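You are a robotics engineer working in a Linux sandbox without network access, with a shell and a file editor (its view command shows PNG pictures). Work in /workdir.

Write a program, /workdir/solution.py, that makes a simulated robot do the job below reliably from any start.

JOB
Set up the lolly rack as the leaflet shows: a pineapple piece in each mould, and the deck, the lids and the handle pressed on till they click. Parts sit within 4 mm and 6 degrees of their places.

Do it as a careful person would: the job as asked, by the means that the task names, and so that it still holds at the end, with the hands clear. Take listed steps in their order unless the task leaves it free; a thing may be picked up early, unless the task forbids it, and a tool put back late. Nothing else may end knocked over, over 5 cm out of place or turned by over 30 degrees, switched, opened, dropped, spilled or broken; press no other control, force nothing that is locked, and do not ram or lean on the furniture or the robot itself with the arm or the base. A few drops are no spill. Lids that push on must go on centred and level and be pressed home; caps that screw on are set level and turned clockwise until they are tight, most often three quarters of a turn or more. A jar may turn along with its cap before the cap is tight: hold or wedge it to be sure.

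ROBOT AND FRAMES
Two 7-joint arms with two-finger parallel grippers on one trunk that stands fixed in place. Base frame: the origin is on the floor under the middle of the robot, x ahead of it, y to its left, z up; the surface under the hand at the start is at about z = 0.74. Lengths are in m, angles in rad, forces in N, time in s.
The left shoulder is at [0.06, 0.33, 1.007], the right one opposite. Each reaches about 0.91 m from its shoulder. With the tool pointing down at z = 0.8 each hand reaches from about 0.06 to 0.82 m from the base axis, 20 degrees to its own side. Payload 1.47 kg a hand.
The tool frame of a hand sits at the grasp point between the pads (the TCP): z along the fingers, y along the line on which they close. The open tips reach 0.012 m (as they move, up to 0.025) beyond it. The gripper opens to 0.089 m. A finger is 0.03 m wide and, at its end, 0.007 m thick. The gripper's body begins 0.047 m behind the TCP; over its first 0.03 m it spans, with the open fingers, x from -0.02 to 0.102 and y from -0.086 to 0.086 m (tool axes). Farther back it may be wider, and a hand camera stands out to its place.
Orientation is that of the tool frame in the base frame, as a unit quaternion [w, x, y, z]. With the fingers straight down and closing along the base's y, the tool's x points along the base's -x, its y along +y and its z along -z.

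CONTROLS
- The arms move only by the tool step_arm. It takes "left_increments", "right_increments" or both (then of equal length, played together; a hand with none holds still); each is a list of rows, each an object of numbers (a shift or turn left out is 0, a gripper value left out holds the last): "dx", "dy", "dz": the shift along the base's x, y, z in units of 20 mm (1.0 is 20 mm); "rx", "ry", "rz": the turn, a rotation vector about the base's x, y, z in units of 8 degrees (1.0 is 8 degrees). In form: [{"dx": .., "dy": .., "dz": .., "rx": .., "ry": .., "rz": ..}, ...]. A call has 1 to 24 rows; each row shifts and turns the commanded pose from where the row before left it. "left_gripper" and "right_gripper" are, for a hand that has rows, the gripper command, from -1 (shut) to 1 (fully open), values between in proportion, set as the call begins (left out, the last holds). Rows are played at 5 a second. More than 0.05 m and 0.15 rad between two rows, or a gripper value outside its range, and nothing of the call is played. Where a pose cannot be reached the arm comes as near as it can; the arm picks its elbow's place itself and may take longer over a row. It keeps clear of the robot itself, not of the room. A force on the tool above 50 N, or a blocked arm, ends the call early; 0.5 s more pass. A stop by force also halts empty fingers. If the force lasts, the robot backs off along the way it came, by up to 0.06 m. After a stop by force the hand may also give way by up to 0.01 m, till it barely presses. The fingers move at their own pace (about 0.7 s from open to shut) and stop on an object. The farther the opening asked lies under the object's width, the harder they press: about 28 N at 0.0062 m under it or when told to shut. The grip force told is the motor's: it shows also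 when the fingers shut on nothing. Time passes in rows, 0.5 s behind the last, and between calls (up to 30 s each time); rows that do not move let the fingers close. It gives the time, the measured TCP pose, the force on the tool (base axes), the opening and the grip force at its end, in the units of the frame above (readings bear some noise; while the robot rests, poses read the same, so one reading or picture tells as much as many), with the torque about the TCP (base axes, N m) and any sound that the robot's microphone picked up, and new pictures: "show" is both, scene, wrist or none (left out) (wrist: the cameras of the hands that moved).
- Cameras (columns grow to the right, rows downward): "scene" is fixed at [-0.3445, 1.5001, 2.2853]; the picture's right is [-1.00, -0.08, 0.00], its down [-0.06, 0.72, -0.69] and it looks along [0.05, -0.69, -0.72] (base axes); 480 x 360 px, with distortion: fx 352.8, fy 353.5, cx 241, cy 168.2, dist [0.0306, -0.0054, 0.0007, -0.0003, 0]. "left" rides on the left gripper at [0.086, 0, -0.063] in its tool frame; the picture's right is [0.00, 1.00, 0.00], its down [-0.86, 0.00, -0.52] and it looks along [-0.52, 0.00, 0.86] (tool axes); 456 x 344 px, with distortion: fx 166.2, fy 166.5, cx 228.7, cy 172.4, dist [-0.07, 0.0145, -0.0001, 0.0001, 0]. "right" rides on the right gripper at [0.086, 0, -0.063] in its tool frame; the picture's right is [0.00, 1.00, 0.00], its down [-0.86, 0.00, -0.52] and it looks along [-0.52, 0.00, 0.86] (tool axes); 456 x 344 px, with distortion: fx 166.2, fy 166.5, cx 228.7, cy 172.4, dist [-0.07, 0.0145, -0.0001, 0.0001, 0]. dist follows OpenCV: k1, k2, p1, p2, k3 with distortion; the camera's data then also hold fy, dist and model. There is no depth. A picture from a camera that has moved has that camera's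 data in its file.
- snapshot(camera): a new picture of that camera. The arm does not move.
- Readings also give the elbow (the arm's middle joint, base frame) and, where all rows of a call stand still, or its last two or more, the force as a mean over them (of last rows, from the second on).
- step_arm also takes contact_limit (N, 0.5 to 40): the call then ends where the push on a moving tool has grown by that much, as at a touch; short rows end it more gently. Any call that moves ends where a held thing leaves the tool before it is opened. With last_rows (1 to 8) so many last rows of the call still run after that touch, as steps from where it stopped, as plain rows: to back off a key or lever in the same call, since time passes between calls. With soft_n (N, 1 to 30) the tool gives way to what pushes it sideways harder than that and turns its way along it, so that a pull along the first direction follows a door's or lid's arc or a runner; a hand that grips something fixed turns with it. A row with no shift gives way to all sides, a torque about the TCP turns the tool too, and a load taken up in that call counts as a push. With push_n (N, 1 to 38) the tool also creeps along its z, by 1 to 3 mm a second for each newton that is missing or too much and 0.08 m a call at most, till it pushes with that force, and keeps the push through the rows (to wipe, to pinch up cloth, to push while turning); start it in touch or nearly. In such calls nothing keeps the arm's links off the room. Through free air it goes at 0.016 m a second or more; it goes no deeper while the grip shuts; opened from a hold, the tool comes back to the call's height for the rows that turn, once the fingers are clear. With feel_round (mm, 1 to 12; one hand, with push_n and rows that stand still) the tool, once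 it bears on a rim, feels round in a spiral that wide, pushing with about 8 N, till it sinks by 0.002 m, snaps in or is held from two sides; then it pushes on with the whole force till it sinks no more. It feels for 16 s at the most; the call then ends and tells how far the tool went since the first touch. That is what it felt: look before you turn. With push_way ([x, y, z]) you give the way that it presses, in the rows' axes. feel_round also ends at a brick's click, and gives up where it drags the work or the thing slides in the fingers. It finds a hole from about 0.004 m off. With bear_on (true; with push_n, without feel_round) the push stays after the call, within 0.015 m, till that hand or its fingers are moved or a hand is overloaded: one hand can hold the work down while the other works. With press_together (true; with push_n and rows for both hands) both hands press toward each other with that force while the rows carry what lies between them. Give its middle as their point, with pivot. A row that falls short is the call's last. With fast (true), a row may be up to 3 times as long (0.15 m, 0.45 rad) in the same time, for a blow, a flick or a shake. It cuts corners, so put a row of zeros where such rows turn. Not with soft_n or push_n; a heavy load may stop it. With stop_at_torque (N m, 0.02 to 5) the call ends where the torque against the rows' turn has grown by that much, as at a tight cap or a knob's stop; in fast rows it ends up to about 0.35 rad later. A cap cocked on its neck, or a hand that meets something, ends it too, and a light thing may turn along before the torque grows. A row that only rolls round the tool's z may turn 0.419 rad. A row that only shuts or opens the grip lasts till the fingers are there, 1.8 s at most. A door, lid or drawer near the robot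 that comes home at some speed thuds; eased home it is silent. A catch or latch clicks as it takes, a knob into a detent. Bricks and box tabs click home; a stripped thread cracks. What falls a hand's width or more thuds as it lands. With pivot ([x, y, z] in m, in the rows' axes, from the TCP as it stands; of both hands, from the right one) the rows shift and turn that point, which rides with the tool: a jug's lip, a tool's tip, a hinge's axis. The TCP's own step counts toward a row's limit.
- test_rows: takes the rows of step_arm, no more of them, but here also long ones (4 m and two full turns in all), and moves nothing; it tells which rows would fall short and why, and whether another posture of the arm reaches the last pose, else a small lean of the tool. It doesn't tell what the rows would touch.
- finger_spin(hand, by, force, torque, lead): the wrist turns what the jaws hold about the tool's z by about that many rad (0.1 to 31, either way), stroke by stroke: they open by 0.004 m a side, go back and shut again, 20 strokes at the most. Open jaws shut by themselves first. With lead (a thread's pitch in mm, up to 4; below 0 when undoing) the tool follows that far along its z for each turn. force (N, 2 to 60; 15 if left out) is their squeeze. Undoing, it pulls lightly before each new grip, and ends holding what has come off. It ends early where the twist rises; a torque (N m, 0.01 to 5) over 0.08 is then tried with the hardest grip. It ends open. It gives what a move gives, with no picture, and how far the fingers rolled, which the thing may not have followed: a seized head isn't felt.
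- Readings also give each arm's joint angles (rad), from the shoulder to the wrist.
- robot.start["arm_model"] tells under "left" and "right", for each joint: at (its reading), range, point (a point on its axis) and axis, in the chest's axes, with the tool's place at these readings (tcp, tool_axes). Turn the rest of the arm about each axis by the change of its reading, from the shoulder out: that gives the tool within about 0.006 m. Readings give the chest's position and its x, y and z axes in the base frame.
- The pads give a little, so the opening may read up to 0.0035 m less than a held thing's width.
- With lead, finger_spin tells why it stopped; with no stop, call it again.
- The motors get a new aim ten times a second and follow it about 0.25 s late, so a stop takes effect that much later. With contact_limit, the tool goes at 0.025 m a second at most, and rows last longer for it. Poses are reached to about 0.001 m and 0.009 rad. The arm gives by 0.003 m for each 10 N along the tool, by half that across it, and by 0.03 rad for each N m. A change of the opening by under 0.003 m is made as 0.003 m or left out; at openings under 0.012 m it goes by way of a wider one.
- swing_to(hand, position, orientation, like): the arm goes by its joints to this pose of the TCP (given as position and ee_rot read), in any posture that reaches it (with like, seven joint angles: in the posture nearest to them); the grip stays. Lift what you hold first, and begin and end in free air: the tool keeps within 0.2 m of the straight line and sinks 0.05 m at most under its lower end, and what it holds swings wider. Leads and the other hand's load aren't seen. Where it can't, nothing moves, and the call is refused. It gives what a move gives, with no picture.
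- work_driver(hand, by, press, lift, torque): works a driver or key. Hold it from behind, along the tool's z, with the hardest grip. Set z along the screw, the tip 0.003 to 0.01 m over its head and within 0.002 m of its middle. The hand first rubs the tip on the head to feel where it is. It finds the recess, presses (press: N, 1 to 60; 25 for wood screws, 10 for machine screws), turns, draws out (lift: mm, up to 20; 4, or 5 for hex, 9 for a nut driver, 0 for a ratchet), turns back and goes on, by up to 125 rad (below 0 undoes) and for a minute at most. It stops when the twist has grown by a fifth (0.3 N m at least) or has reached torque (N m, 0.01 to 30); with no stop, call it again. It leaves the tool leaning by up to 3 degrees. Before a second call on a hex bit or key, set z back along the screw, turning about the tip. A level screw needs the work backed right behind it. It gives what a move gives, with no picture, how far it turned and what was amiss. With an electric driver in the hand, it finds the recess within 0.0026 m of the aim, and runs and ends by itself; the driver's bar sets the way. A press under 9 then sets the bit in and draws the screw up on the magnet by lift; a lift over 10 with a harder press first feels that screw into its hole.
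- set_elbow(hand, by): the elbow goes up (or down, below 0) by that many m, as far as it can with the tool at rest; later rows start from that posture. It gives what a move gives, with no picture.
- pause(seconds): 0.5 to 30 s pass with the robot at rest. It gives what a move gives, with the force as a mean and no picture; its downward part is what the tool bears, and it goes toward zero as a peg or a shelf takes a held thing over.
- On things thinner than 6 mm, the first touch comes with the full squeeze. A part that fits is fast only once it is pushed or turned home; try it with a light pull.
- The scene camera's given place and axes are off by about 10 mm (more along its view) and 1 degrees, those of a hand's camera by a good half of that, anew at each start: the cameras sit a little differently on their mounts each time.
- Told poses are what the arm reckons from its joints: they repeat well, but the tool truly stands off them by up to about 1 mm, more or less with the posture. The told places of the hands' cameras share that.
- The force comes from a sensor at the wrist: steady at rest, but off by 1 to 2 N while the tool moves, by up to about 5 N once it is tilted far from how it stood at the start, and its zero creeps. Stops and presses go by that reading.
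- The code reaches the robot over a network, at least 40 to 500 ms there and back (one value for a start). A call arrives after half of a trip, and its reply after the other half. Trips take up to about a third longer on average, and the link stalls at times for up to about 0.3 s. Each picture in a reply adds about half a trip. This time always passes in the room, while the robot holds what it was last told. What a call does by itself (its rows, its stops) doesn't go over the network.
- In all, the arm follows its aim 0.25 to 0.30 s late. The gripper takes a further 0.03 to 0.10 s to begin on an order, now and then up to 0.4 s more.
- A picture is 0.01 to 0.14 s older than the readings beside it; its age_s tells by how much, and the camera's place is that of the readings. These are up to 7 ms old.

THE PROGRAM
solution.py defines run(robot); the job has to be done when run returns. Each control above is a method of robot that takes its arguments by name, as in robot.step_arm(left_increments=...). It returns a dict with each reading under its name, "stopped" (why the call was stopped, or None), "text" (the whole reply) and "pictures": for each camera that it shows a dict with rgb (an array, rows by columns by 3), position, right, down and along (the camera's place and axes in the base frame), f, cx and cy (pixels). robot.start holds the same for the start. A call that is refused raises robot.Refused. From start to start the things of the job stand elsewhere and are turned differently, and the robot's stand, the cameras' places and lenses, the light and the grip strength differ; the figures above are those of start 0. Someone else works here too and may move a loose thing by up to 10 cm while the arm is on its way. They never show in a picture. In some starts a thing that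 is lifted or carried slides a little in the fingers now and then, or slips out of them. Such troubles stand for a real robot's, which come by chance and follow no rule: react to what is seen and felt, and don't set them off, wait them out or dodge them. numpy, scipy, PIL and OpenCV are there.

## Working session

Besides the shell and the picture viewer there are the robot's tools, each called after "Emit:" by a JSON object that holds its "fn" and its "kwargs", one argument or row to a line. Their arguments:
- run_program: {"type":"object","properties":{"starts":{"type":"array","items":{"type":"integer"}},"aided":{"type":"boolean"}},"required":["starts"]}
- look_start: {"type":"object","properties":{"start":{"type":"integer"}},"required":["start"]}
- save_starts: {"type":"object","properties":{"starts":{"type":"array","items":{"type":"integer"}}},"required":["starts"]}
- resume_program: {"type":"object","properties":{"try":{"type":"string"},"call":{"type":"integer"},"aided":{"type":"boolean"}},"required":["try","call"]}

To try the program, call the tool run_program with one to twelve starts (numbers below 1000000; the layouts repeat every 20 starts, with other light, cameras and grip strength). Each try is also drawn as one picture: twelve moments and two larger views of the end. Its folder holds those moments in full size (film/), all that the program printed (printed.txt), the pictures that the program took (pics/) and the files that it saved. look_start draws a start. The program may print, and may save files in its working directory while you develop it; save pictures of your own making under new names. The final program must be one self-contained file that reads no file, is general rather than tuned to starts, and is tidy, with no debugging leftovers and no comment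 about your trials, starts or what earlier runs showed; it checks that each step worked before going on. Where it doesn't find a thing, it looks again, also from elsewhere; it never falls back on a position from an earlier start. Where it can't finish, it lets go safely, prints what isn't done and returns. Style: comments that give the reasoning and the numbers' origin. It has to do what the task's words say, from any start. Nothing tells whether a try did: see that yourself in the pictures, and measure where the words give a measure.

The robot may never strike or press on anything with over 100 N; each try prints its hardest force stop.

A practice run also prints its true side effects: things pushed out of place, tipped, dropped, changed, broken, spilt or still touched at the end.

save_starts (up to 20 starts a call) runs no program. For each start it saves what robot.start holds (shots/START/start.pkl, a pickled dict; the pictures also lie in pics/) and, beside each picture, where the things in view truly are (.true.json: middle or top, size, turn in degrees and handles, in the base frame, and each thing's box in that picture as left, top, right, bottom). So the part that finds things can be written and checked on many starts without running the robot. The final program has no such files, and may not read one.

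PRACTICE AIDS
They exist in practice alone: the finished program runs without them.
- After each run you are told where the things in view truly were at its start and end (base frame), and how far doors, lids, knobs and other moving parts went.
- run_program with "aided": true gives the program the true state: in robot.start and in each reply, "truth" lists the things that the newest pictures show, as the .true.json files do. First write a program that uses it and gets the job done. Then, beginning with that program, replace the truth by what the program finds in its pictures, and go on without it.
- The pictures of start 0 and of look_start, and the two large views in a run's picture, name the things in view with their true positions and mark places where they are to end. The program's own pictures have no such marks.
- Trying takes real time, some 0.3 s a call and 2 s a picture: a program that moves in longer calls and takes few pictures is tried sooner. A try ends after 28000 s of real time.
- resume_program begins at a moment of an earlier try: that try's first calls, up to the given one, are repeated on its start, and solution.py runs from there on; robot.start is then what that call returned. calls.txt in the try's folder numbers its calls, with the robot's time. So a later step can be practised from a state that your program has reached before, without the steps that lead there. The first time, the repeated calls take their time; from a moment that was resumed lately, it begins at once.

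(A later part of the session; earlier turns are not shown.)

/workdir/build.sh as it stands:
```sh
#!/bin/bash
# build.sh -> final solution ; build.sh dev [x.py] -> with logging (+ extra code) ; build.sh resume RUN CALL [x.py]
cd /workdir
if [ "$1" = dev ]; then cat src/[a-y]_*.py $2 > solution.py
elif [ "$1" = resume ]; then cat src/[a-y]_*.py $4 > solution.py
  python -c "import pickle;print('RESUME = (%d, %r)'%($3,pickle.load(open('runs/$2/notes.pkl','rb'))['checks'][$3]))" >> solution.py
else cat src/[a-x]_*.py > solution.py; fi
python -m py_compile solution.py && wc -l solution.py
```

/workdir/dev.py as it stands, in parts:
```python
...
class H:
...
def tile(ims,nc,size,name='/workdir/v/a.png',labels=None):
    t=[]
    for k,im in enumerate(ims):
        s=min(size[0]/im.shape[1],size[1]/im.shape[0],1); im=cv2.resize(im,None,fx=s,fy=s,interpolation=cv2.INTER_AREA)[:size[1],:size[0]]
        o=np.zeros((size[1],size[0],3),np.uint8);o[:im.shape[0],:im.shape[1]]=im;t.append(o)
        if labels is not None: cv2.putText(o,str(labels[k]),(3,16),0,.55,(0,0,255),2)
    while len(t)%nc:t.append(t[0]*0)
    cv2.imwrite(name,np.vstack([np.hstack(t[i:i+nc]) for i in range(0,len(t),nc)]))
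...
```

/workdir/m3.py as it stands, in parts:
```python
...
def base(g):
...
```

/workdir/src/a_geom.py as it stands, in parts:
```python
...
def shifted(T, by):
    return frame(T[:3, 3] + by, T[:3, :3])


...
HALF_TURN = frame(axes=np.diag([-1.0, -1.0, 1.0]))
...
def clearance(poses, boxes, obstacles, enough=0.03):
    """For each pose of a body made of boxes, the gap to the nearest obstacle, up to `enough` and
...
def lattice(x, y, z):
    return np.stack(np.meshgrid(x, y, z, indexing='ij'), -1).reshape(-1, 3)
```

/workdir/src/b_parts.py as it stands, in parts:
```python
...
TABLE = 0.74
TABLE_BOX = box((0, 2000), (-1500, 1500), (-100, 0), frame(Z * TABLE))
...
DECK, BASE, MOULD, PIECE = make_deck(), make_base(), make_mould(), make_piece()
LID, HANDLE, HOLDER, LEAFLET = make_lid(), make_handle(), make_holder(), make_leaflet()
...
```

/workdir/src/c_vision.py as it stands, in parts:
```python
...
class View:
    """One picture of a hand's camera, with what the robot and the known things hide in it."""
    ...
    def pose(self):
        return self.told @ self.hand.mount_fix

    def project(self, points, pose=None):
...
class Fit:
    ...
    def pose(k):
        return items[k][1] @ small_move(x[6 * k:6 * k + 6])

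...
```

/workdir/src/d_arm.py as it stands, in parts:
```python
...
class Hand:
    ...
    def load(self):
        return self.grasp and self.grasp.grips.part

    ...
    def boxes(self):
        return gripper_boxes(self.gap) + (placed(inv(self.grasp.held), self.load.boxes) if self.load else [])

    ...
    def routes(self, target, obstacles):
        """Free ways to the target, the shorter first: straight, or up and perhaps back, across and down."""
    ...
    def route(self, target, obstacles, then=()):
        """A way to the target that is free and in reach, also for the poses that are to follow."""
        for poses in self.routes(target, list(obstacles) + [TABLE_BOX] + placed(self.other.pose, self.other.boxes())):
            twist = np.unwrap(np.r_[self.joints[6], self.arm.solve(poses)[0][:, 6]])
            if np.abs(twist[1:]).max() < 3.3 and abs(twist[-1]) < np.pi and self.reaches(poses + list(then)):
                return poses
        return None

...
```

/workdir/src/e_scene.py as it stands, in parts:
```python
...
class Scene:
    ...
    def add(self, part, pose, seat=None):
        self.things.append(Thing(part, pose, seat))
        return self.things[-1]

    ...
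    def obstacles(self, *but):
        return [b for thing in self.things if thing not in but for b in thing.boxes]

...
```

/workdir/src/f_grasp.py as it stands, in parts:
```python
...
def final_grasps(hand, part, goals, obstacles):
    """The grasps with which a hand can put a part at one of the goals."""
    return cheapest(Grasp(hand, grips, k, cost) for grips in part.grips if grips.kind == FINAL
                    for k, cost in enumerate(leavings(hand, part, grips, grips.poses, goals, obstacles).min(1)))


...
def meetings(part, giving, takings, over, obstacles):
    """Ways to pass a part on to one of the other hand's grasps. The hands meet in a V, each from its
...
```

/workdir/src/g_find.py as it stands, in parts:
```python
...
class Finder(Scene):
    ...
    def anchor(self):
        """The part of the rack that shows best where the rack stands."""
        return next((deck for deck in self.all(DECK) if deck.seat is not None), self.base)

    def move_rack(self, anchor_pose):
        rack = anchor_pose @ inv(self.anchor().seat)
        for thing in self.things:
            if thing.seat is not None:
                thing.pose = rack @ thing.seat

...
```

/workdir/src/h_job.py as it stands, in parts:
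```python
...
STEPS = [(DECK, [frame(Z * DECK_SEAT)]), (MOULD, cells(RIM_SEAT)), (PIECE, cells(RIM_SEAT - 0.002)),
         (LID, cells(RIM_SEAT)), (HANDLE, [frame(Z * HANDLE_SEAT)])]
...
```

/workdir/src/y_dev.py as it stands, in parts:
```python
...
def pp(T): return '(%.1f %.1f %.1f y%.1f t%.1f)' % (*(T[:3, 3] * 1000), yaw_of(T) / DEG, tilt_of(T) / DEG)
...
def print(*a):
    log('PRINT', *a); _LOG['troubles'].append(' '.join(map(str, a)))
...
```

```bash
cd /workdir && python - <<'E'
import json,glob
import numpy as np
for n in range(20):
    th={}
    for f in glob.glob(f'shots/{n}/pics/*.true.json'):
        for t in json.load(open(f))['things']:
            th[(t['name'],tuple(t['centre']))]=t
    g=lambda s:[t for (k,_),t in th.items() if s in k]
    b=g('base')[0]; d=g('deck')[0]
    P=np.array([t['centre'] for t in g('pineapple')]); M=np.array([t['centre'] for t in g('mould')])
    print(n,'base',b['centre'][:2],b['yaw'],'deck',d['centre'][:2],d['yaw'],'pieces',len(P),P.mean(0)[:2].round(3),np.ptp(P,axis=0)[:2].round(3),'moulds',M.mean(0)[:2].round(3),M.max(0)[:2])
E
ls runs | tail -30; ls *.py | tr '\n' ' '
```

```text
0 base [0.547, 0.223] -88.0 deck [0.479, 0.512] -90.0 pieces 6 [0.388 0.198] [0.043 0.12 ] moulds [0.617 0.532] [0.696 0.594]
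1 base [0.662, 0.159] -93.0 deck [0.58, 0.45] -90.0 pieces 6 [0.512 0.152] [0.046 0.12 ] moulds [0.726 0.467] [0.847 0.532]
2 base [0.606, 0.134] -93.0 deck [0.535, 0.432] -92.0 pieces 6 [0.422 0.138] [0.043 0.119] moulds [0.684 0.443] [0.817 0.511]
3 base [0.546, 0.034] -92.0 deck [0.48, 0.35] -90.0 pieces 6 [0.392 0.026] [0.064 0.124] moulds [0.618 0.357] [0.701 0.432]
4 base [0.647, 0.127] -90.0 deck [0.58, 0.4] -90.0 pieces 6 [0.489 0.078] [0.049 0.121] moulds [0.732 0.413] [0.88  0.482]
5 base [0.589, 0.225] -87.0 deck [0.535, 0.527] -88.0 pieces 6 [0.432 0.213] [0.043 0.119] moulds [0.688 0.548] [0.845 0.613]
6 base [0.601, 0.136] -86.0 deck [0.53, 0.45] -90.0 pieces 6 [0.43  0.117] [0.053 0.122] moulds [0.674 0.47 ] [0.783 0.532]
7 base [0.551, 0.2] -88.0 deck [0.48, 0.5] -90.0 pieces 6 [0.402 0.206] [0.042 0.12 ] moulds [0.631 0.509] [0.776 0.582]
8 base [0.509, 0.149] -89.0 deck [0.435, 0.442] -90.0 pieces 6 [0.338 0.174] [0.047 0.12 ] moulds [0.6   0.455] [0.754 0.524]
9 base [0.606, 0.212] -89.0 deck [0.53, 0.5] -90.0 pieces 6 [0.463 0.2  ] [0.046 0.12 ] moulds [0.71  0.538] [0.844 0.582]
10 base [0.658, 0.14] -90.0 deck [0.58, 0.45] -90.0 pieces 6 [0.506 0.14 ] [0.059 0.123] moulds [0.753 0.478] [0.88  0.532]
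11 base [0.512, 0.201] -92.0 deck [0.43, 0.5] -90.0 pieces 6 [0.365 0.204] [0.046 0.12 ] moulds [0.574 0.515] [0.684 0.582]
12 base [0.543, 0.253] -100.0 deck [0.48, 0.55] -90.0 pieces 6 [0.388 0.269] [0.045 0.119] moulds [0.644 0.583] [0.794 0.666]
13 base [0.512, 0.149] -92.0 deck [0.432, 0.454] -90.0 pieces 6 [0.347 0.181] [0.052 0.122] moulds [0.586 0.469] [0.685 0.536]
14 base [0.636, 0.217] -91.0 deck [0.58, 0.5] -90.0 pieces 6 [0.494 0.196] [0.047 0.12 ] moulds [0.745 0.517] [0.899 0.582]
15 base [0.559, 0.1] -97.0 deck [0.48, 0.4] -90.0 pieces 6 [0.405 0.075] [0.047 0.12 ] moulds [0.619 0.418] [0.703 0.482]
16 base [0.576, 0.14] -91.0 deck [0.53, 0.45] -90.0 pieces 6 [0.423 0.17 ] [0.043 0.12 ] moulds [0.684 0.478] [0.786 0.534]
17 base [0.451, 0.097] -87.0 deck [0.38, 0.4] -90.0 pieces 5 [0.308 0.124] [0.042 0.12 ] moulds [0.553 0.427] [0.686 0.482]
18 base [0.6, 0.203] -98.0 deck [0.53, 0.5] -90.0 pieces 6 [0.432 0.195] [0.055 0.122] moulds [0.717 0.54 ] [0.837 0.582]
19 base [0.582, 0.255] -91.0 deck [0.53, 0.55] -90.0 pieces 6 [0.427 0.243] [0.044 0.119] moulds [0.717 0.588] [0.847 0.666]
015_start4
015_start7
016_start1
016_start12
016_start4
016_start7
017_start0
017_start1
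017_start10
017_start11
017_start12
017_start13
017_start15
017_start3
017_start4
017_start5
017_start7
017_start9
018_start1
018_start14
018_start16
018_start17
018_start18
018_start19
018_start2
018_start3
018_start5
018_start6
018_start7
018_start8
cam.py ck.py dev.py e1.py e2.py e3.py e4.py ed.py explib.py lv.py m1.py m2.py m3.py m4.py m5.py m6.py m7.py m8.py mont.py off.py p1.py p2.py p3.py p4.py p5.py sf.py sheet.py show.py solution.py t1.py t10.py t11.py t12.py t13.py t14.py t15.py t16.py t17.py t18.py t19.py t2.py t20.py t3.py t4.py t5.py t6.py t7.py t8.py t9.py tk.py x1.py x2.py x3.py x4.py xhead.py 
```

```bash
cd /workdir && cat ck.py t18.py t19.py t20.py t15.py lg.sh tr.sh tk.py
```

```text
# offline: job=load(run, call) rebuilds the Job of a checkpoint (hands at their aims)
from dev import *
import builtins
exec(compile(open('/workdir/src/y_dev.py').read().split('def _trace')[0].replace('def print(','def _print('),'y','exec'))
def load(run,call=None):
    n=int(run.split('start')[1])%20
    class R:
        start=pickle.load(open(f'/workdir/shots/{n}/start.pkl','rb')); Refused=KeyError
    job=Job(R); C=pickle.load(open(f'/workdir/runs/{run}/notes.pkl','rb'))['checks']
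    _load(job,C[call if call else max(C)])
    for h in job.hands: h.pose=h.aim; h.reaches=lambda p:True
    return job
from ck import *
def fake(job):
    for h in job.hands:
        h.joints=h.arm.solve([h.pose])[0][0]; h.gap=OPEN
        def follow(poses,h=h,**k): h.pose=h.aim=poses[-1]; h.joints=h.arm.solve([h.pose])[0][0]
        h.follow=follow; h.unwind=lambda:None
    job.lay_down=lambda h,d:print('     lay',pp(lifted(h.load_pose,-d)),'tool',pp(h.pose))
for run,call in (("017_start3",560),("017_start5",560)):
    C=pickle.load(open(f'runs/{run}/notes.pkl','rb'))['checks']
    for c in sorted(C,reverse=True):
        if c<=call:
            job=load(run,c)
            if not any(h.load for h in job.hands) and job.loose(LID): break
    fake(job)
    while job.loose(LID):
        t=time.time();g=job.choose(LID);h=g.hand;at=g.thing.pose@g.pose;h.gap=g.grips.opening
        r=h.route(backed(at,HOVER),job.obstacles())
        print(run,c,h.name,g.thing.part.name,pp(g.thing.pose),g.grips.kind,'w%d cost %.1f'%(g.grips.width*1000,g.cost),'route',r and len(r),'%.0fs'%(time.time()-t))
        job.things.remove(g.thing);h.grasp=g;h.gap=g.grips.width;h.follow([shifted(at,g.out+CLEAR*g.out[:2].any())])
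        try: job.set_aside(h)
        except Trouble as e: print('    ',e)
        h.grasp=None;h.follow([lifted(h.pose,.1)])
from ck import *
C=pickle.load(open('runs/018_start1/notes.pkl','rb'))['checks']
job=load('018_start1',max(C))
print('leaflet',pp(job.all(LEAFLET)[0].pose),'base',pp(job.base.pose))
goals=job.goals(MOULD);print([pp(g) for g in goals])
for h in job.hands:
  for g in MOULD.grips:
    P=goals[0]@g.poses
    for name,ob in (('all',job.obstacles()),('noleaf',job.obstacles(*job.all(LEAFLET)))):
        print(h.name,int(g.width*1000),name,(coming_room(P,g.opening,ob)*1000).round().astype(int)[:26].tolist())
    print('   strain',(h.arm.solve(P)[1]*10).round().astype(int).tolist())
  break
from dev import *
V=runviews('018_start7');P=np.array([.816,.544,.764]);o=[]
for n,v in enumerate(V):
    if n<36: continue
    px=v.project(P);d=np.linalg.norm(v.pose[:3,3]-P)
    if v.sees(P[None])[0] and d<.3 and 40<px[0]<416 and 40<px[1]<304:
        if all(np.linalg.norm(v.pose[:3,3]-w[1].pose[:3,3])>.05 for w in o): o.append((n,v,px,d))
print([(n,round(d,2)) for n,v,px,d in o])
ims=[]
for n,v,px,d in o[:8]:
    r=int(.085/d*166);x,y=px.astype(int);im=np.clip(v.rgb[max(y-r,0):y+r,max(x-r,0):x+r,::-1],0,255).astype('u1');ims.append(cv2.resize(im[::-1,::-1],(380,380),interpolation=cv2.INTER_CUBIC))
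tile(ims,4,(380,380),labels=[x[0] for x in o[:8]])
from dev import *
import sys
ims=[];lab=[]
for a in sys.argv[1:]:
    run,ids=a.split(':')
    for n,v in zip(ids.split(','),runviews(run,[int(x) for x in ids.split(',')])):
        ims.append(draw(v,(),1.4));lab.append(run[4:]+' v'+n)
tile(ims,3,(638,481),labels=lab)
#!/bin/bash
# lg.sh RUN from to [width] : log lines between two call numbers
awk -v a=$2 -v b=$3 '{c=$2; sub(/^c/,"",c); if($1 ~ /^\[v/ && c+0>=a && c+0<=b) print}' runs/$1/log.txt | grep -v "'press'\]" | sed 's/ [0-9]*s\] */] /; s/ hand would fall short//; s/ (1 is at the shoulder)//; s/another posture of the arm reaches the last pose/alt/; s/row [0-9, ]* (row/(row/' | cut -c1-${4:-170}
#!/bin/bash
# tr.sh NNN [starts] : list the troubles of a batch
n=$1; shift
for d in $( [ $# -gt 0 ] && for s in "$@"; do echo runs/${n}_start$s; done || ls -dv runs/${n}_start* ); do echo "== $d"; grep "PRINT" $d/log.txt | sed 's/\[v[0-9]* //; s/ [0-9]*s\] PRINT//; s/starting over: //' | cut -c1-150 | awk '{k=$0; sub(/^[^ ]* /,"",k); if(k==p){c++}else{if(c>1)printf(" x%d",c); if(NR>1)printf("\n"); printf("  %s",$0); c=1}; p=k} END{if(c>1)printf(" x%d",c); printf("\n")}'; done
import pickle,sys,numpy as np
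from scipy.spatial.transform import Rotation as R
np.set_printoptions(precision=1,suppress=True,linewidth=170)
for c,h,p,q,e,j,f,g in pickle.load(open(f'runs/{sys.argv[1]}/notes.pkl','rb'))['track']:
    if int(sys.argv[2])<=c<=int(sys.argv[3]):
        M=R.from_quat(q[1:]+q[:1]).as_matrix();print(c,h,np.array(p)*1000,'z',(M[:,2]*100).round(),'y',(M[:,1]*100).round(),'F',f,'gap',g,'elb',e)
```

```bash
cd /workdir && cat dev.py && ./build.sh dev && python t20.py && cp -r src src_bak6
```

```text
# offline loader of the solution's sources
import os; os.environ.setdefault('OMP_NUM_THREADS','1')
import glob,pickle,json,time
for _f in sorted(glob.glob('/workdir/src/[a-x]_*.py')): exec(compile(open(_f).read(),_f,'exec'))
np.set_printoptions(precision=1,suppress=True,linewidth=170)
class H:
    def __init__(s,c=None): s.mount_fix=np.eye(4) if c is None else small_move(np.array(c[:6])); s.pose=np.eye(4)
def mkview(p,h,boxes=()):
    h.pose=frame(p['tp'],p['tR']); return View(p,h,placed(h.pose,gripper_boxes(p['gap']))).hide(boxes)
def startviews(i,hands=None):
    d=pickle.load(open(f'/workdir/shots/{i}/start.pkl','rb'));o=[]
    for n in('left','right'):
        p=dict(d['pictures'][n]);q=d[n+'_ee_rot'];p.update(tp=d[n+'_position'],tR=Rotation.from_quat(q[1:]+q[:1]).as_matrix(),gap=OPEN);o.append(mkview(p,H()))
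    return o
def truth(i):
    T={}
    for t in json.load(open(f'/workdir/shots/{i}/pics/000_left.true.json'))['things']:T.setdefault(t['name'],[]).append(t)
    return T
def pp(T): return '(%.1f %.1f %.1f y%.1f t%.1f)'%(*(T[:3,3]*1000),yaw_of(T)/DEG,tilt_of(T)/DEG)
def draw(v,items=(),sc=2,crop=None,depth=False):
    im=cv2.resize(np.clip(v.rgb[:,:,::-1],0,255).astype('u1'),None,fx=sc,fy=sc,interpolation=cv2.INTER_CUBIC);al=[]
    if depth:
        m=cv2.resize((v.depth<depth).astype('u1'),None,fx=sc,fy=sc,interpolation=cv2.INTER_NEAREST);cv2.drawContours(im,cv2.findContours(m,cv2.RETR_LIST,cv2.CHAIN_APPROX_NONE)[0],-1,(0,255,255),1)
    for part,T in items:
        if len(part.points): uv=v.outline(part,T)[1]
        else: uv=v.project(apply(T@part.boxes[0][0],lattice(np.linspace(-1,1,20),[0],[-1,1])*part.boxes[0][1]))
        al.append(uv)
        for q in (uv+.5)*sc-.5: cv2.circle(im,(int(round(q[0])),int(round(q[1]))),1,(255,0,255),-1)
    if crop is not None and al and len(np.vstack(al)):
        uv=np.vstack(al);lo=np.maximum(uv.min(0)-crop,0)*sc;hi=(uv.max(0)+crop)*sc;im=im[int(lo[1]):int(hi[1]),int(lo[0]):int(hi[0])]
    return np.ascontiguousarray(im[::-1,::-1])
def tile(ims,nc,size,name='/workdir/v/a.png',labels=None):
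    t=[]
    for k,im in enumerate(ims):
        s=min(size[0]/im.shape[1],size[1]/im.shape[0],1); im=cv2.resize(im,None,fx=s,fy=s,interpolation=cv2.INTER_AREA)[:size[1],:size[0]]
        o=np.zeros((size[1],size[0],3),np.uint8);o[:im.shape[0],:im.shape[1]]=im;t.append(o)
        if labels is not None: cv2.putText(o,str(labels[k]),(3,16),0,.55,(0,0,255),2)
    while len(t)%nc:t.append(t[0]*0)
    cv2.imwrite(name,np.vstack([np.hstack(t[i:i+nc]) for i in range(0,len(t),nc)]))
def runviews(run,ids=None):
    sh=pickle.load(open(f'/workdir/runs/{run}/shots.pkl','rb'));o=[]
    for i in (range(len(sh)) if ids is None else ids):
        p=sh[i];h=H();h.mount_fix=p['fix'];h.pose=frame(p['tp'],p['tR']);h.name=p['hand'];v=View(p,h,p['robot']).hide();v.grasp=p['grasp'];v.gap=p['gap'];o.append(v)
    return o
1977 solution.py
[(36, np.float64(0.29)), (38, np.float64(0.29)), (41, np.float64(0.26)), (62, np.float64(0.28)), (77, np.float64(0.25)), (78, np.float64(0.23)), (79, np.float64(0.28)), (80, np.float64(0.25)), (83, np.float64(0.26)), (84, np.float64(0.22)), (85, np.float64(0.27))]
```

View /workdir/v/a.png

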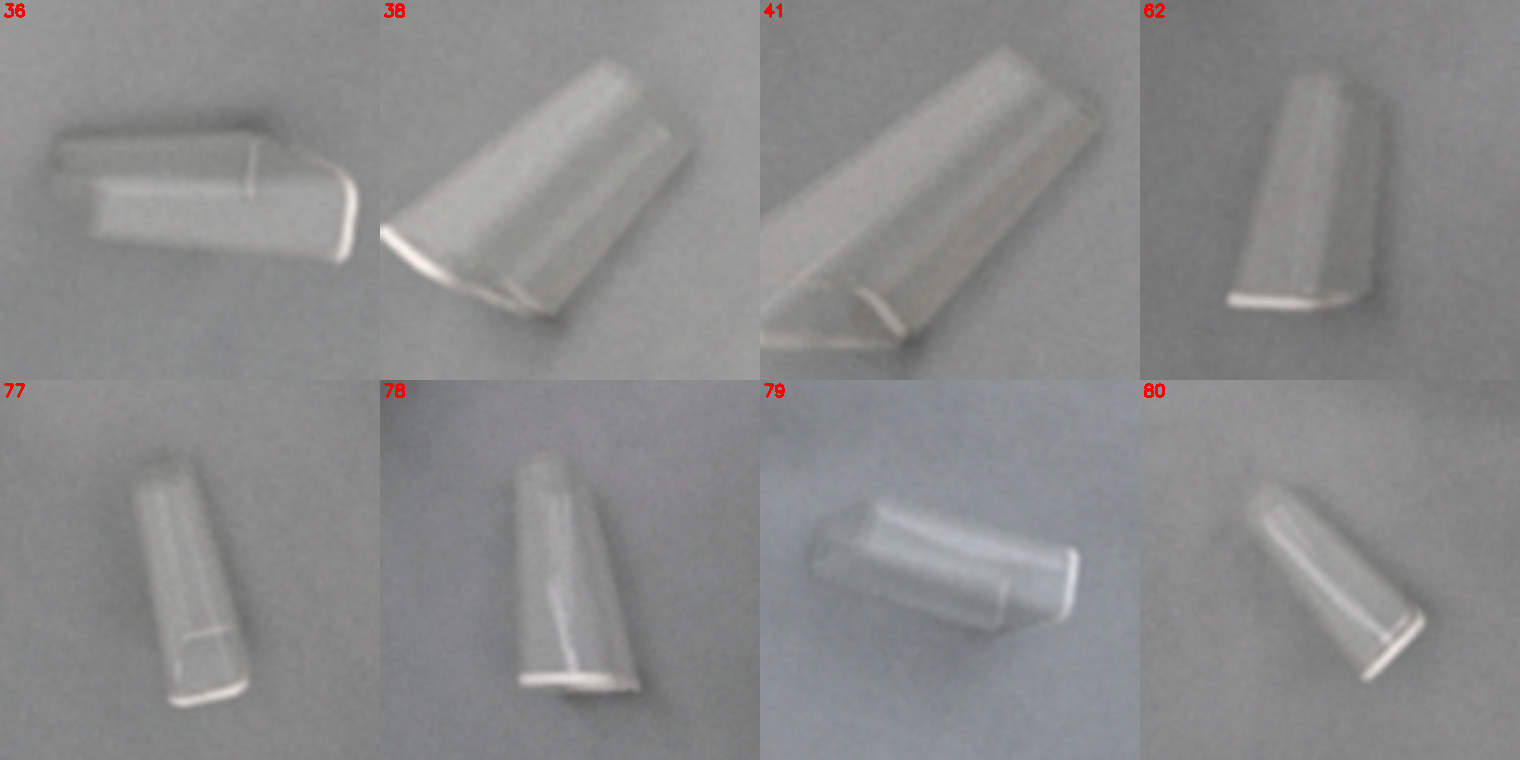

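```bash
cd /workdir && grep -l "slipped\|held thing" runs/01[678]_*/log.txt; for f in $(grep -l "slipped" runs/01[678]_*/log.txt); do echo == $f; grep -B3 "slipped" $f | grep -v fit# | cut -c1-200; done; ./tr.sh 018 2 6 8 18 19
```

```text
runs/017_start12/log.txt
runs/017_start7/log.txt
runs/017_start9/log.txt
runs/018_start7/log.txt
== runs/017_start12/log.txt
[v185 c1019 1595s] advance handle open 1 known 0  CHECKPOINT 1019
[v185 c1019 1595s] put left (541.4 253.3 798.4 y80.6 t0.2) tilt 30
[v185 c1024 1606s]    ['put', 'travel'] left [477.6, 321.0, 1028.6] F [-1.3, 1.1, -1.1] [-0.07, -0.24, -0.08] gap 0.0 22.9 stopped in row 10 (left hand): the held  thud
[v185 c1024 1606s] PRINT starting over: the handle slipped from the left hand
== runs/017_start7/log.txt
[v42 c211 420s] advance mould open 3 known 2  CHECKPOINT 211
[v42 c211 420s] put left (587.2 201.5 832.0 y-87.7 t0.2) tilt 0
[v43 c217 437s] PRINT starting over: the mould slipped from the left hand
== runs/017_start9/log.txt
[v26 c109 206s]    ['take', 'pinch'] left [529.8, 500.8, 775.1] F [1.2, -0.5, -0.1] [0.16, 0.15, 0.03] gap 0.0079 28.4  
[v26 c110 208s]    ['take'] left [529.9, 500.6, 805.7] F [0.8, -0.3, -0.1] [0.04, 0.11, 0.0] gap 0.0 22.5 stopped in row 7 (left hand): the held t 
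[v26 c110 208s] PRINT starting over: the deck slipped from the left hand
--
[v75 c363 674s] advance deck open 1 known 0  CHECKPOINT 363
[v75 c363 674s] put left (606.9 213.0 796.9 y-89.1 t0.2) tilt 0
[v75 c369 687s]    ['put', 'travel'] left [605.3, 214.4, 873.9] F [1.0, -0.5, 0.6] [0.08, 0.11, 0.02] gap 0.0 21.6 stopped in row 14 (left hand): the held  
[v75 c369 687s] PRINT starting over: the deck slipped from the left hand
== runs/018_start7/log.txt
[v33 c158 318s]    ['take', 'pinch'] left [773.8, 465.4, 834.6] F [-0.1, -0.7, -0.1] [0.07, 0.01, 0.03] gap 0.0319 28.0  
[v33 c159 323s]    ['take'] left [773.9, 465.9, 934.8] F [0.1, -0.6, -0.1] [0.06, 0.01, 0.03] gap 0.0 21.3 stopped in row 20 (left hand): the held  
[v33 c159 323s] PRINT starting over: the mould slipped from the left hand
== runs/018_start2
  c704 the handle caught on an edge
  c733 The rack is set up.
== runs/018_start6
  c453 the lid caught on an edge
  c684 The rack is set up.
== runs/018_start8
  c693 The rack is set up.
== runs/018_start18
  c627 The rack is set up.
== runs/018_start19
  c747 The rack is set up.
```

```bash
cd /workdir && grep -h "rack was not\|move_rack\|measure_rack" runs/01[678]_start1/log.txt | cut -c1-150 | head -20; cat > t21.py <<'E'
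from ck import *
C=pickle.load(open('runs/018_start1/notes.pkl','rb'))['checks']
for x in (0.66,0.69,0.723,0.75):
    job=load('018_start1',max(C))
    job.things=[t for t in job.things if t.part in (BASE,DECK,HOLDER) or t.part is LEAFLET and x<.73]
    job.move_rack(shifted(job.anchor().pose,X*(x-job.base.pose[0,3])))
    print('base',pp(job.base.pose))
    for part,seats in STEPS[1:]:
        if part is not PIECE:
            new=[job.add(part,job.base.pose@s,s) for s in seats]
        else: new=[None]*6
        row=[]
        for s,t in zip(seats,new):
            goals=[job.base.pose@s@w for w in (np.eye(4),HALF_TURN)]
            c=[]
            for h in job.hands:
                f=final_grasps(h,part,goals,job.obstacles(t)); c.append('%.1f'%f[0].cost if f else '-')
            row.append('%.0f,%.0f:'%tuple(goals[0][:2,3]*1000)+'/'.join(c))
        print('  ',part.name[:6],'  '.join(row))
E
python t21.py
```

```text
[v25 c103 190s]   fit#14 measure_rack base (662.3 160.4 740.9 y-93.1 t0.2) [-2.5, 0.8, -0.1, 0.0, 0.1, 0.1] 0.88 388
[v32 c161 290s]   fit#18 measure_rack deck (660.3 158.4 796.8 y-93.6 t0.2) [1.9, -1.8, -0.1, 0.1, -0.0, -0.5] 0.97 714
[v25 c102 188s]   fit#14 measure_rack base (662.3 160.4 740.8 y-93.1 t0.2) [-2.3, 0.8, -0.2, 0.0, 0.1, 0.1] 0.87 374
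[v53 c273 504s]   fit#51 measure_rack deck (660.7 158.5 796.4 y-93.1 t0.2) [2.2, -1.3, 0.3, 0.1, -0.0, -0.1] 0.59 475
[v57 c287 527s]   fit#52 measure_rack deck (660.6 158.8 796.4 y-93.1 t0.2) [2.8, -2.5, 0.2, 0.1, 0.1, -3.1] 0.70 582
[v57 c287 527s] PRINT starting over: the rack was not where it had been
[v62 c310 571s]   fit#54 measure_rack deck (660.7 158.5 796.3 y-93.1 t0.3) [0.3, 0.1, -0.1, 0.1, 0.1, -0.0] 0.60 475
[v66 c323 593s]   fit#55 measure_rack deck (660.6 158.8 796.5 y-93.1 t0.2) [1.0, -0.9, 0.1, 0.2, 0.1, -3.1] 0.70 583
[v66 c323 593s] PRINT starting over: the rack was not where it had been
[v71 c346 638s]   fit#57 measure_rack deck (660.5 158.6 796.4 y-93.1 t0.2) [0.2, -0.1, -0.1, 0.0, 0.0, -0.0] 0.59 477
[v75 c359 659s]   fit#58 measure_rack deck (660.6 158.7 796.5 y-93.1 t0.2) [1.0, -1.1, -0.0, 0.1, 0.2, -3.1] 0.71 582
[v75 c359 659s] PRINT starting over: the rack was not where it had been
[v80 c381 703s]   fit#60 measure_rack deck (660.8 158.5 796.4 y-93.1 t0.3) [0.3, 0.2, -0.1, 0.0, 0.1, -0.0] 0.60 475
[v84 c394 724s]   fit#61 measure_rack deck (660.6 158.7 796.6 y-93.1 t0.2) [1.0, -1.0, 0.1, 0.1, 0.1, -3.1] 0.71 582
[v84 c394 724s] PRINT starting over: the rack was not where it had been
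[v89 c416 767s]   fit#63 measure_rack deck (660.7 158.5 796.5 y-93.1 t0.2) [0.3, 0.1, -0.1, -0.0, 0.1, -0.0] 0.60 476
[v93 c429 789s]   fit#64 measure_rack deck (660.6 158.8 796.6 y-93.1 t0.2) [1.0, -1.0, -0.0, 0.2, 0.2, -3.1] 0.70 585
[v93 c429 789s] PRINT starting over: the rack was not where it had been
[v98 c451 832s]   fit#66 measure_rack deck (660.6 158.5 796.4 y-93.1 t0.3) [0.3, 0.0, -0.2, 0.0, 0.0, -0.0] 0.58 463
[v102 c465 855s]   fit#67 measure_rack deck (660.6 158.9 796.6 y-93.1 t0.2) [0.8, -1.0, 0.0, 0.2, 0.2, -3.1] 0.70 582
base (660.0 132.0 740.9 y-91.8 t0.2)
   mould 698,199:0.9/-  696,131:1.0/3.4  694,63:1.2/1.5  626,201:0.5/2.4  624,133:0.5/1.4  622,65:0.5/0.8
   pineap 698,199:1.1/-  696,131:1.4/-  694,63:1.7/2.8  626,201:0.8/-  624,133:0.8/2.5  622,65:0.8/1.7
   lid 698,199:0.5/-  696,131:0.6/2.1  694,63:0.8/1.3  626,201:0.0/1.4  624,133:0.0/0.7  622,65:0.1/0.4
   handle 660,132:0.1/1.0
base (690.0 132.0 740.9 y-91.8 t0.2)
   mould 728,199:1.6/-  726,131:1.7/-  724,63:2.1/2.2  656,201:0.5/3.3  654,133:0.5/2.0  652,65:0.6/1.0
   pineap 728,199:1.7/-  726,131:1.7/-  724,63:1.9/-  656,201:0.8/-  654,133:0.8/-  652,65:1.1/2.0
   lid 728,199:1.2/-  726,131:1.2/3.0  724,63:1.5/2.1  656,201:0.0/2.0  654,133:0.1/1.2  652,65:0.3/0.6
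   handle 690,132:0.4/1.5
base (723.0 132.0 740.9 y-91.8 t0.2)
   mould 761,199:-/-  759,131:-/-  757,63:-/-  689,201:0.7/-  687,133:0.8/3.1  685,65:1.0/1.4
   pineap 761,199:1.8/-  759,131:2.0/-  757,63:2.6/-  689,201:1.0/-  687,133:1.2/-  685,65:1.7/2.6
   lid 761,199:-/-  759,131:-/-  757,63:-/-  689,201:0.3/2.9  687,133:0.4/1.9  685,65:0.6/1.2
   handle 723,132:1.1/2.4
base (750.0 132.0 740.9 y-91.8 t0.2)
   mould 788,199:-/-  786,131:-/-  784,63:-/-  716,201:1.2/-  714,133:1.4/-  712,65:1.7/1.9
   pineap 788,199:2.3/-  786,131:2.7/-  784,63:-/-  716,201:1.5/-  714,133:1.7/-  712,65:1.8/-
   lid 788,199:-/-  786,131:-/-  784,63:-/-  716,201:0.8/-  714,133:1.0/2.6  712,65:1.1/1.8
   handle 750,132:2.1/-
```

```bash
cd /workdir && for d in $(ls -dv runs/01[78]_*); do echo -n "$d "; grep "survey holder" $d/log.txt | tail -1 | grep -o "holder ([^)]*)" ; done | sed 's/runs\///' | awk '{printf "%s %s %s %s %s | ", $1,$3,$4,$6,""} NR%3==0{print ""}'; cat > t22.py <<'E'
from dev import *
ims=[];lab=[]
for n in range(20):
    p=pickle.load(open(f'shots/{n}/start.pkl','rb'))['pictures']['scene']
    h=H();v=View(p,h,[])
    xs=np.arange(1.3,0.1,-.005);ys=np.arange(1.1,-0.9,-.005)
    P=lattice(xs,ys,[TABLE]);px=v.project(P).astype('f4').reshape(len(xs),len(ys),2)
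    im=cv2.remap(np.array(p['rgb'])[:,:,::-1].astype('u1'),px,None,cv2.INTER_LINEAR)
    for y in np.arange(-.8,1.1,.2): im[::4,int((1.1-y)/.005)]=(0,0,255) if abs(y)<.01 else (0,255,255)
    for x in np.arange(.2,1.3,.2): im[int((1.3-x)/.005),::4]=(0,255,255)
    ims.append(im);lab.append(n)
tile(ims,4,(400,240),labels=lab)
E
python t22.py
```

```text
017_start0 (532.1 -93.2 y-85.4  | 017_start1 (619.3 -144.8 y-90.7  | 017_start3 (514.8 -249.9 y-90.1  | 
017_start4 (621.2 -194.8 y-89.3  | 017_start5 (564.5 -48.3 y-90.1  | 017_start7 (522.0 -85.0 y-90.4  | 
017_start9 (584.0 -127.4 y-84.8  | 017_start10 (628.6 -141.4 y-87.7  | 017_start11 (466.2 -99.7 y-89.7  | 
017_start12 (522.6 -43.2 y-92.0  | 017_start13 (478.0 -144.9 y-89.2  | 017_start15 (526.2 -217.6 y-87.6  | 
018_start1 (619.3 -144.9 y-90.7  | 018_start2 (571.1 -152.7 y-91.7  | 018_start3 (514.6 -250.0 y-90.0  | 
018_start5 (564.6 -48.0 y-90.1  | 018_start6 (565.1 -150.1 y-89.9  | 018_start7 (522.2 -85.0 y-90.4  | 
018_start8 (478.4 -136.8 y-86.0  | 018_start14 (633.3 -75.9 y-88.5  | 018_start16 (564.9 -151.2 y-89.9  | 
018_start17 (420.2 -193.3 y-87.9  | 018_start18 (579.2 -86.6 y-88.7  | 018_start19 (573.8 -21.8 y-91.2  | 
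```

View /workdir/v/a.png

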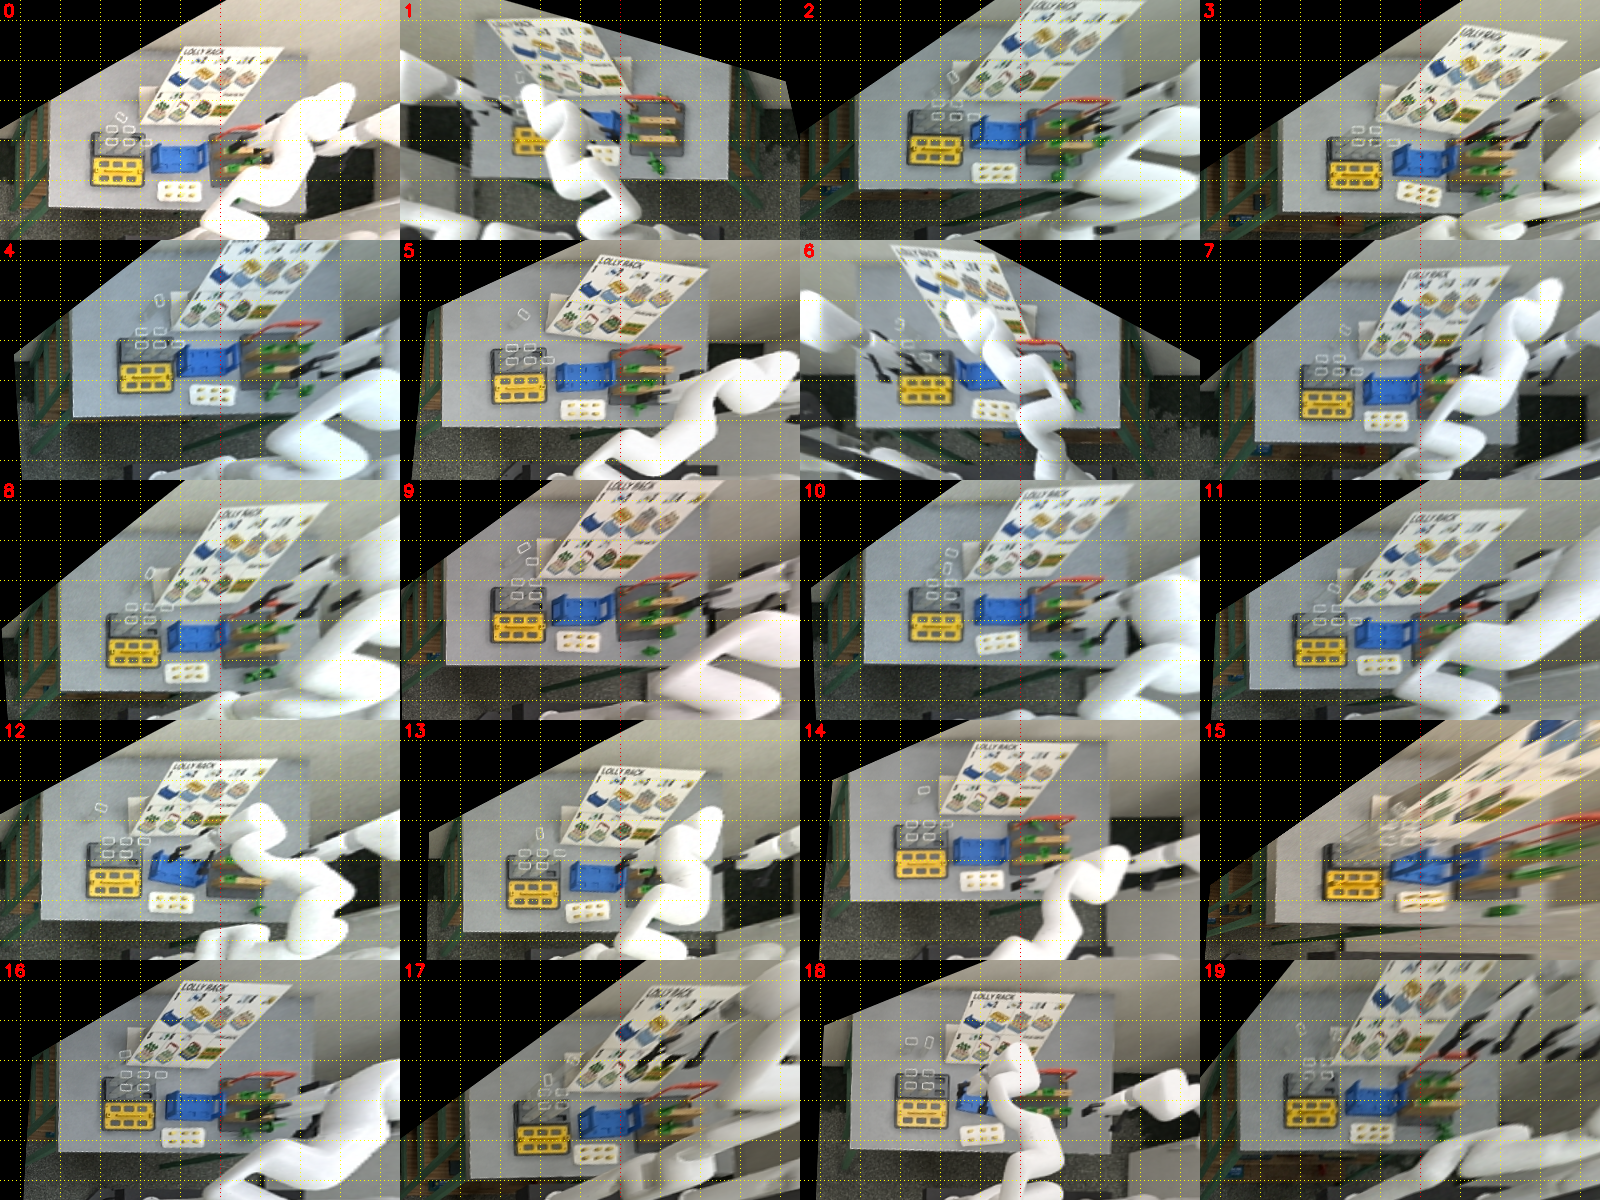

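```bash
cd /workdir; grep -n "hand_over\|set_aside" runs/018_start16/log.txt | head; grep -n "set_aside" runs/018_*/log.txt | cut -c1-120 | head -20
```

```text
243:[v97 c551 968s] hand_over right
248:[v99 c564 995s]    ['hand_over', 'pinch'] left [565.6, -120.2, 940.9] F [-1.1, 0.5, -0.3] [-0.08, 0.01, -0.05] gap 0.0088 27.8  
271:[v104 c597 1054s] hand_over right
276:[v106 c607 1071s]    ['hand_over', 'pinch'] left [564.3, -122.2, 945.4] F [0.2, -0.5, -0.2] [0.18, 0.02, 0.05] gap 0.0091 28.2  
301:[v111 c641 1132s] hand_over right
302:[v111 c641 1132s] set_aside right lid
303:[v111 c645 1142s]    ['hand_over', 'lay_down'] right [365.6, 157.0, 795.1] F [0.8, -1.0, 0.0] [0.19, 0.08, 0.06] gap 0.0088 28.0 stopped in row 10 (right hand): the forc 
305:[v111 c647 1145s]    ['hand_over', 'lay_down', 'let_go'] right [364.9, 138.2, 841.0] F [0.7, -0.8, -0.2] [0.14, 0.11, 0.06] gap 0.0187 0.0  thud
runs/018_start1/log.txt:118:[v58 c292 554s] set_aside left mould
runs/018_start1/log.txt:132:[v63 c318 591s] set_aside left mould
runs/018_start1/log.txt:147:[v68 c344 629s] set_aside left mould
runs/018_start1/log.txt:161:[v73 c370 666s] set_aside left mould
runs/018_start1/log.txt:176:[v78 c396 704s] set_aside left mould
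runs/018_start1/log.txt:190:[v83 c422 741s] set_aside left mould
runs/018_start1/log.txt:206:[v88 c448 778s] set_aside left mould
runs/018_start1/log.txt:221:[v93 c474 815s] set_aside left mould
runs/018_start1/log.txt:237:[v98 c500 853s] set_aside left mould
runs/018_start1/log.txt:251:[v103 c526 890s] set_aside left mould
runs/018_start1/log.txt:265:[v108 c554 930s] set_aside left mould
runs/018_start1/log.txt:279:[v113 c580 968s] set_aside left mould
runs/018_start14/log.txt:303:[v122 c673 1174s] set_aside right handle
runs/018_start16/log.txt:302:[v111 c641 1132s] set_aside right lid
runs/018_start19/log.txt:293:[v109 c614 1160s] set_aside right lid
runs/018_start2/log.txt:281:[v105 c589 1052s] set_aside right lid
```

```bash
cd /workdir && ./lg.sh 018_start16 625 647 190; cat > t23.py <<'E'
from ck import *
job=load('018_start16',641);h=job.right;h.gap=h.grasp.grips.width
print(pp(h.pose),pp(job.left.pose))
ms=job.meetings(LID,h.grasp,job.obstacles());print(len(ms))
h.joints=np.array([t for t in pickle.load(open('runs/018_start16/notes.pkl','rb'))['track'] if t[0]<=641 and t[1]=='right'][-1][5]);print(h.joints)
print(clearance(h.pose,h.boxes(),job.obstacles()))
for w in ms[:6]:
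    T=w.pose@h.grasp.held
    print('%.1f'%w.cost,pp(T),len(list(h.routes(T,job.obstacles()+[TABLE_BOX]))),bool(h.route(T,job.obstacles())))
E
python t23.py
```

```text
[v109 c625] let_go (607.4 73.7 830.5 y-90.9 t0.5)
[v110 c628] fit#115 sits lid (607.2 72.7 830.1 y-90.6 t0.9) [0.4, -1.1, -0.8, 0.2, 0.9, 0.4] 0.96 48
[v110 c628] advance lid open 1 known 1  CHECKPOINT 628
[v110 c628] take right (565.8 -239.9 761.8 y-1.6 t112.5) firm g5 w9 cost 1.2 tilt 22 out [ 0.  0. 65.]
[v110 c633] swing left [-0.6, -0.5, 0.0, 2.2, -0.0, 1.5, -2.1] [-0.6, -0.5, 0.0, 2.2, 0.0, 1.5, -2.1] 
[v111 c637] fit#116 take lid (565.1 -232.9 761.3 y-3.6 t112.8) [-0.9, -3.1, -6.2, 0.2, -1.0, 2.9] 0.92 49
[v111 c640] ['take', 'pinch'] right [563.6, -244.8, 790.7] F [0.7, -0.5, 0.6] [0.17, 0.09, 0.07] gap 0.0088 27.9  
[v111 c641] advance lid open 1 known 0  CHECKPOINT 641
[v111 c641] hand_over right
[v111 c641] set_aside right lid
[v111 c645] ['hand_over', 'lay_down'] right [365.6, 157.0, 795.1] F [0.8, -1.0, 0.0] [0.19, 0.08, 0.06] gap 0.0088 28.0 stopped in row 10 (right hand): the forc 
[v111 c645] let_go (366.0 167.6 765.6 y-1.5 t112.5)
[v111 c647] ['hand_over', 'lay_down', 'let_go'] right [364.9, 138.2, 841.0] F [0.7, -0.8, -0.2] [0.14, 0.11, 0.06] gap 0.0187 0.0  thud
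[v111 c647] advance lid open 1 known 0  CHECKPOINT 647
(563.2 -243.6 855.7 y-3.6 t157.1) (329.1 500.1 1079.4 y-90.0 t179.6)
0
[-0.4  0.3  0.5  2.1  0.4  0.7 -0.2]
[0.]
```

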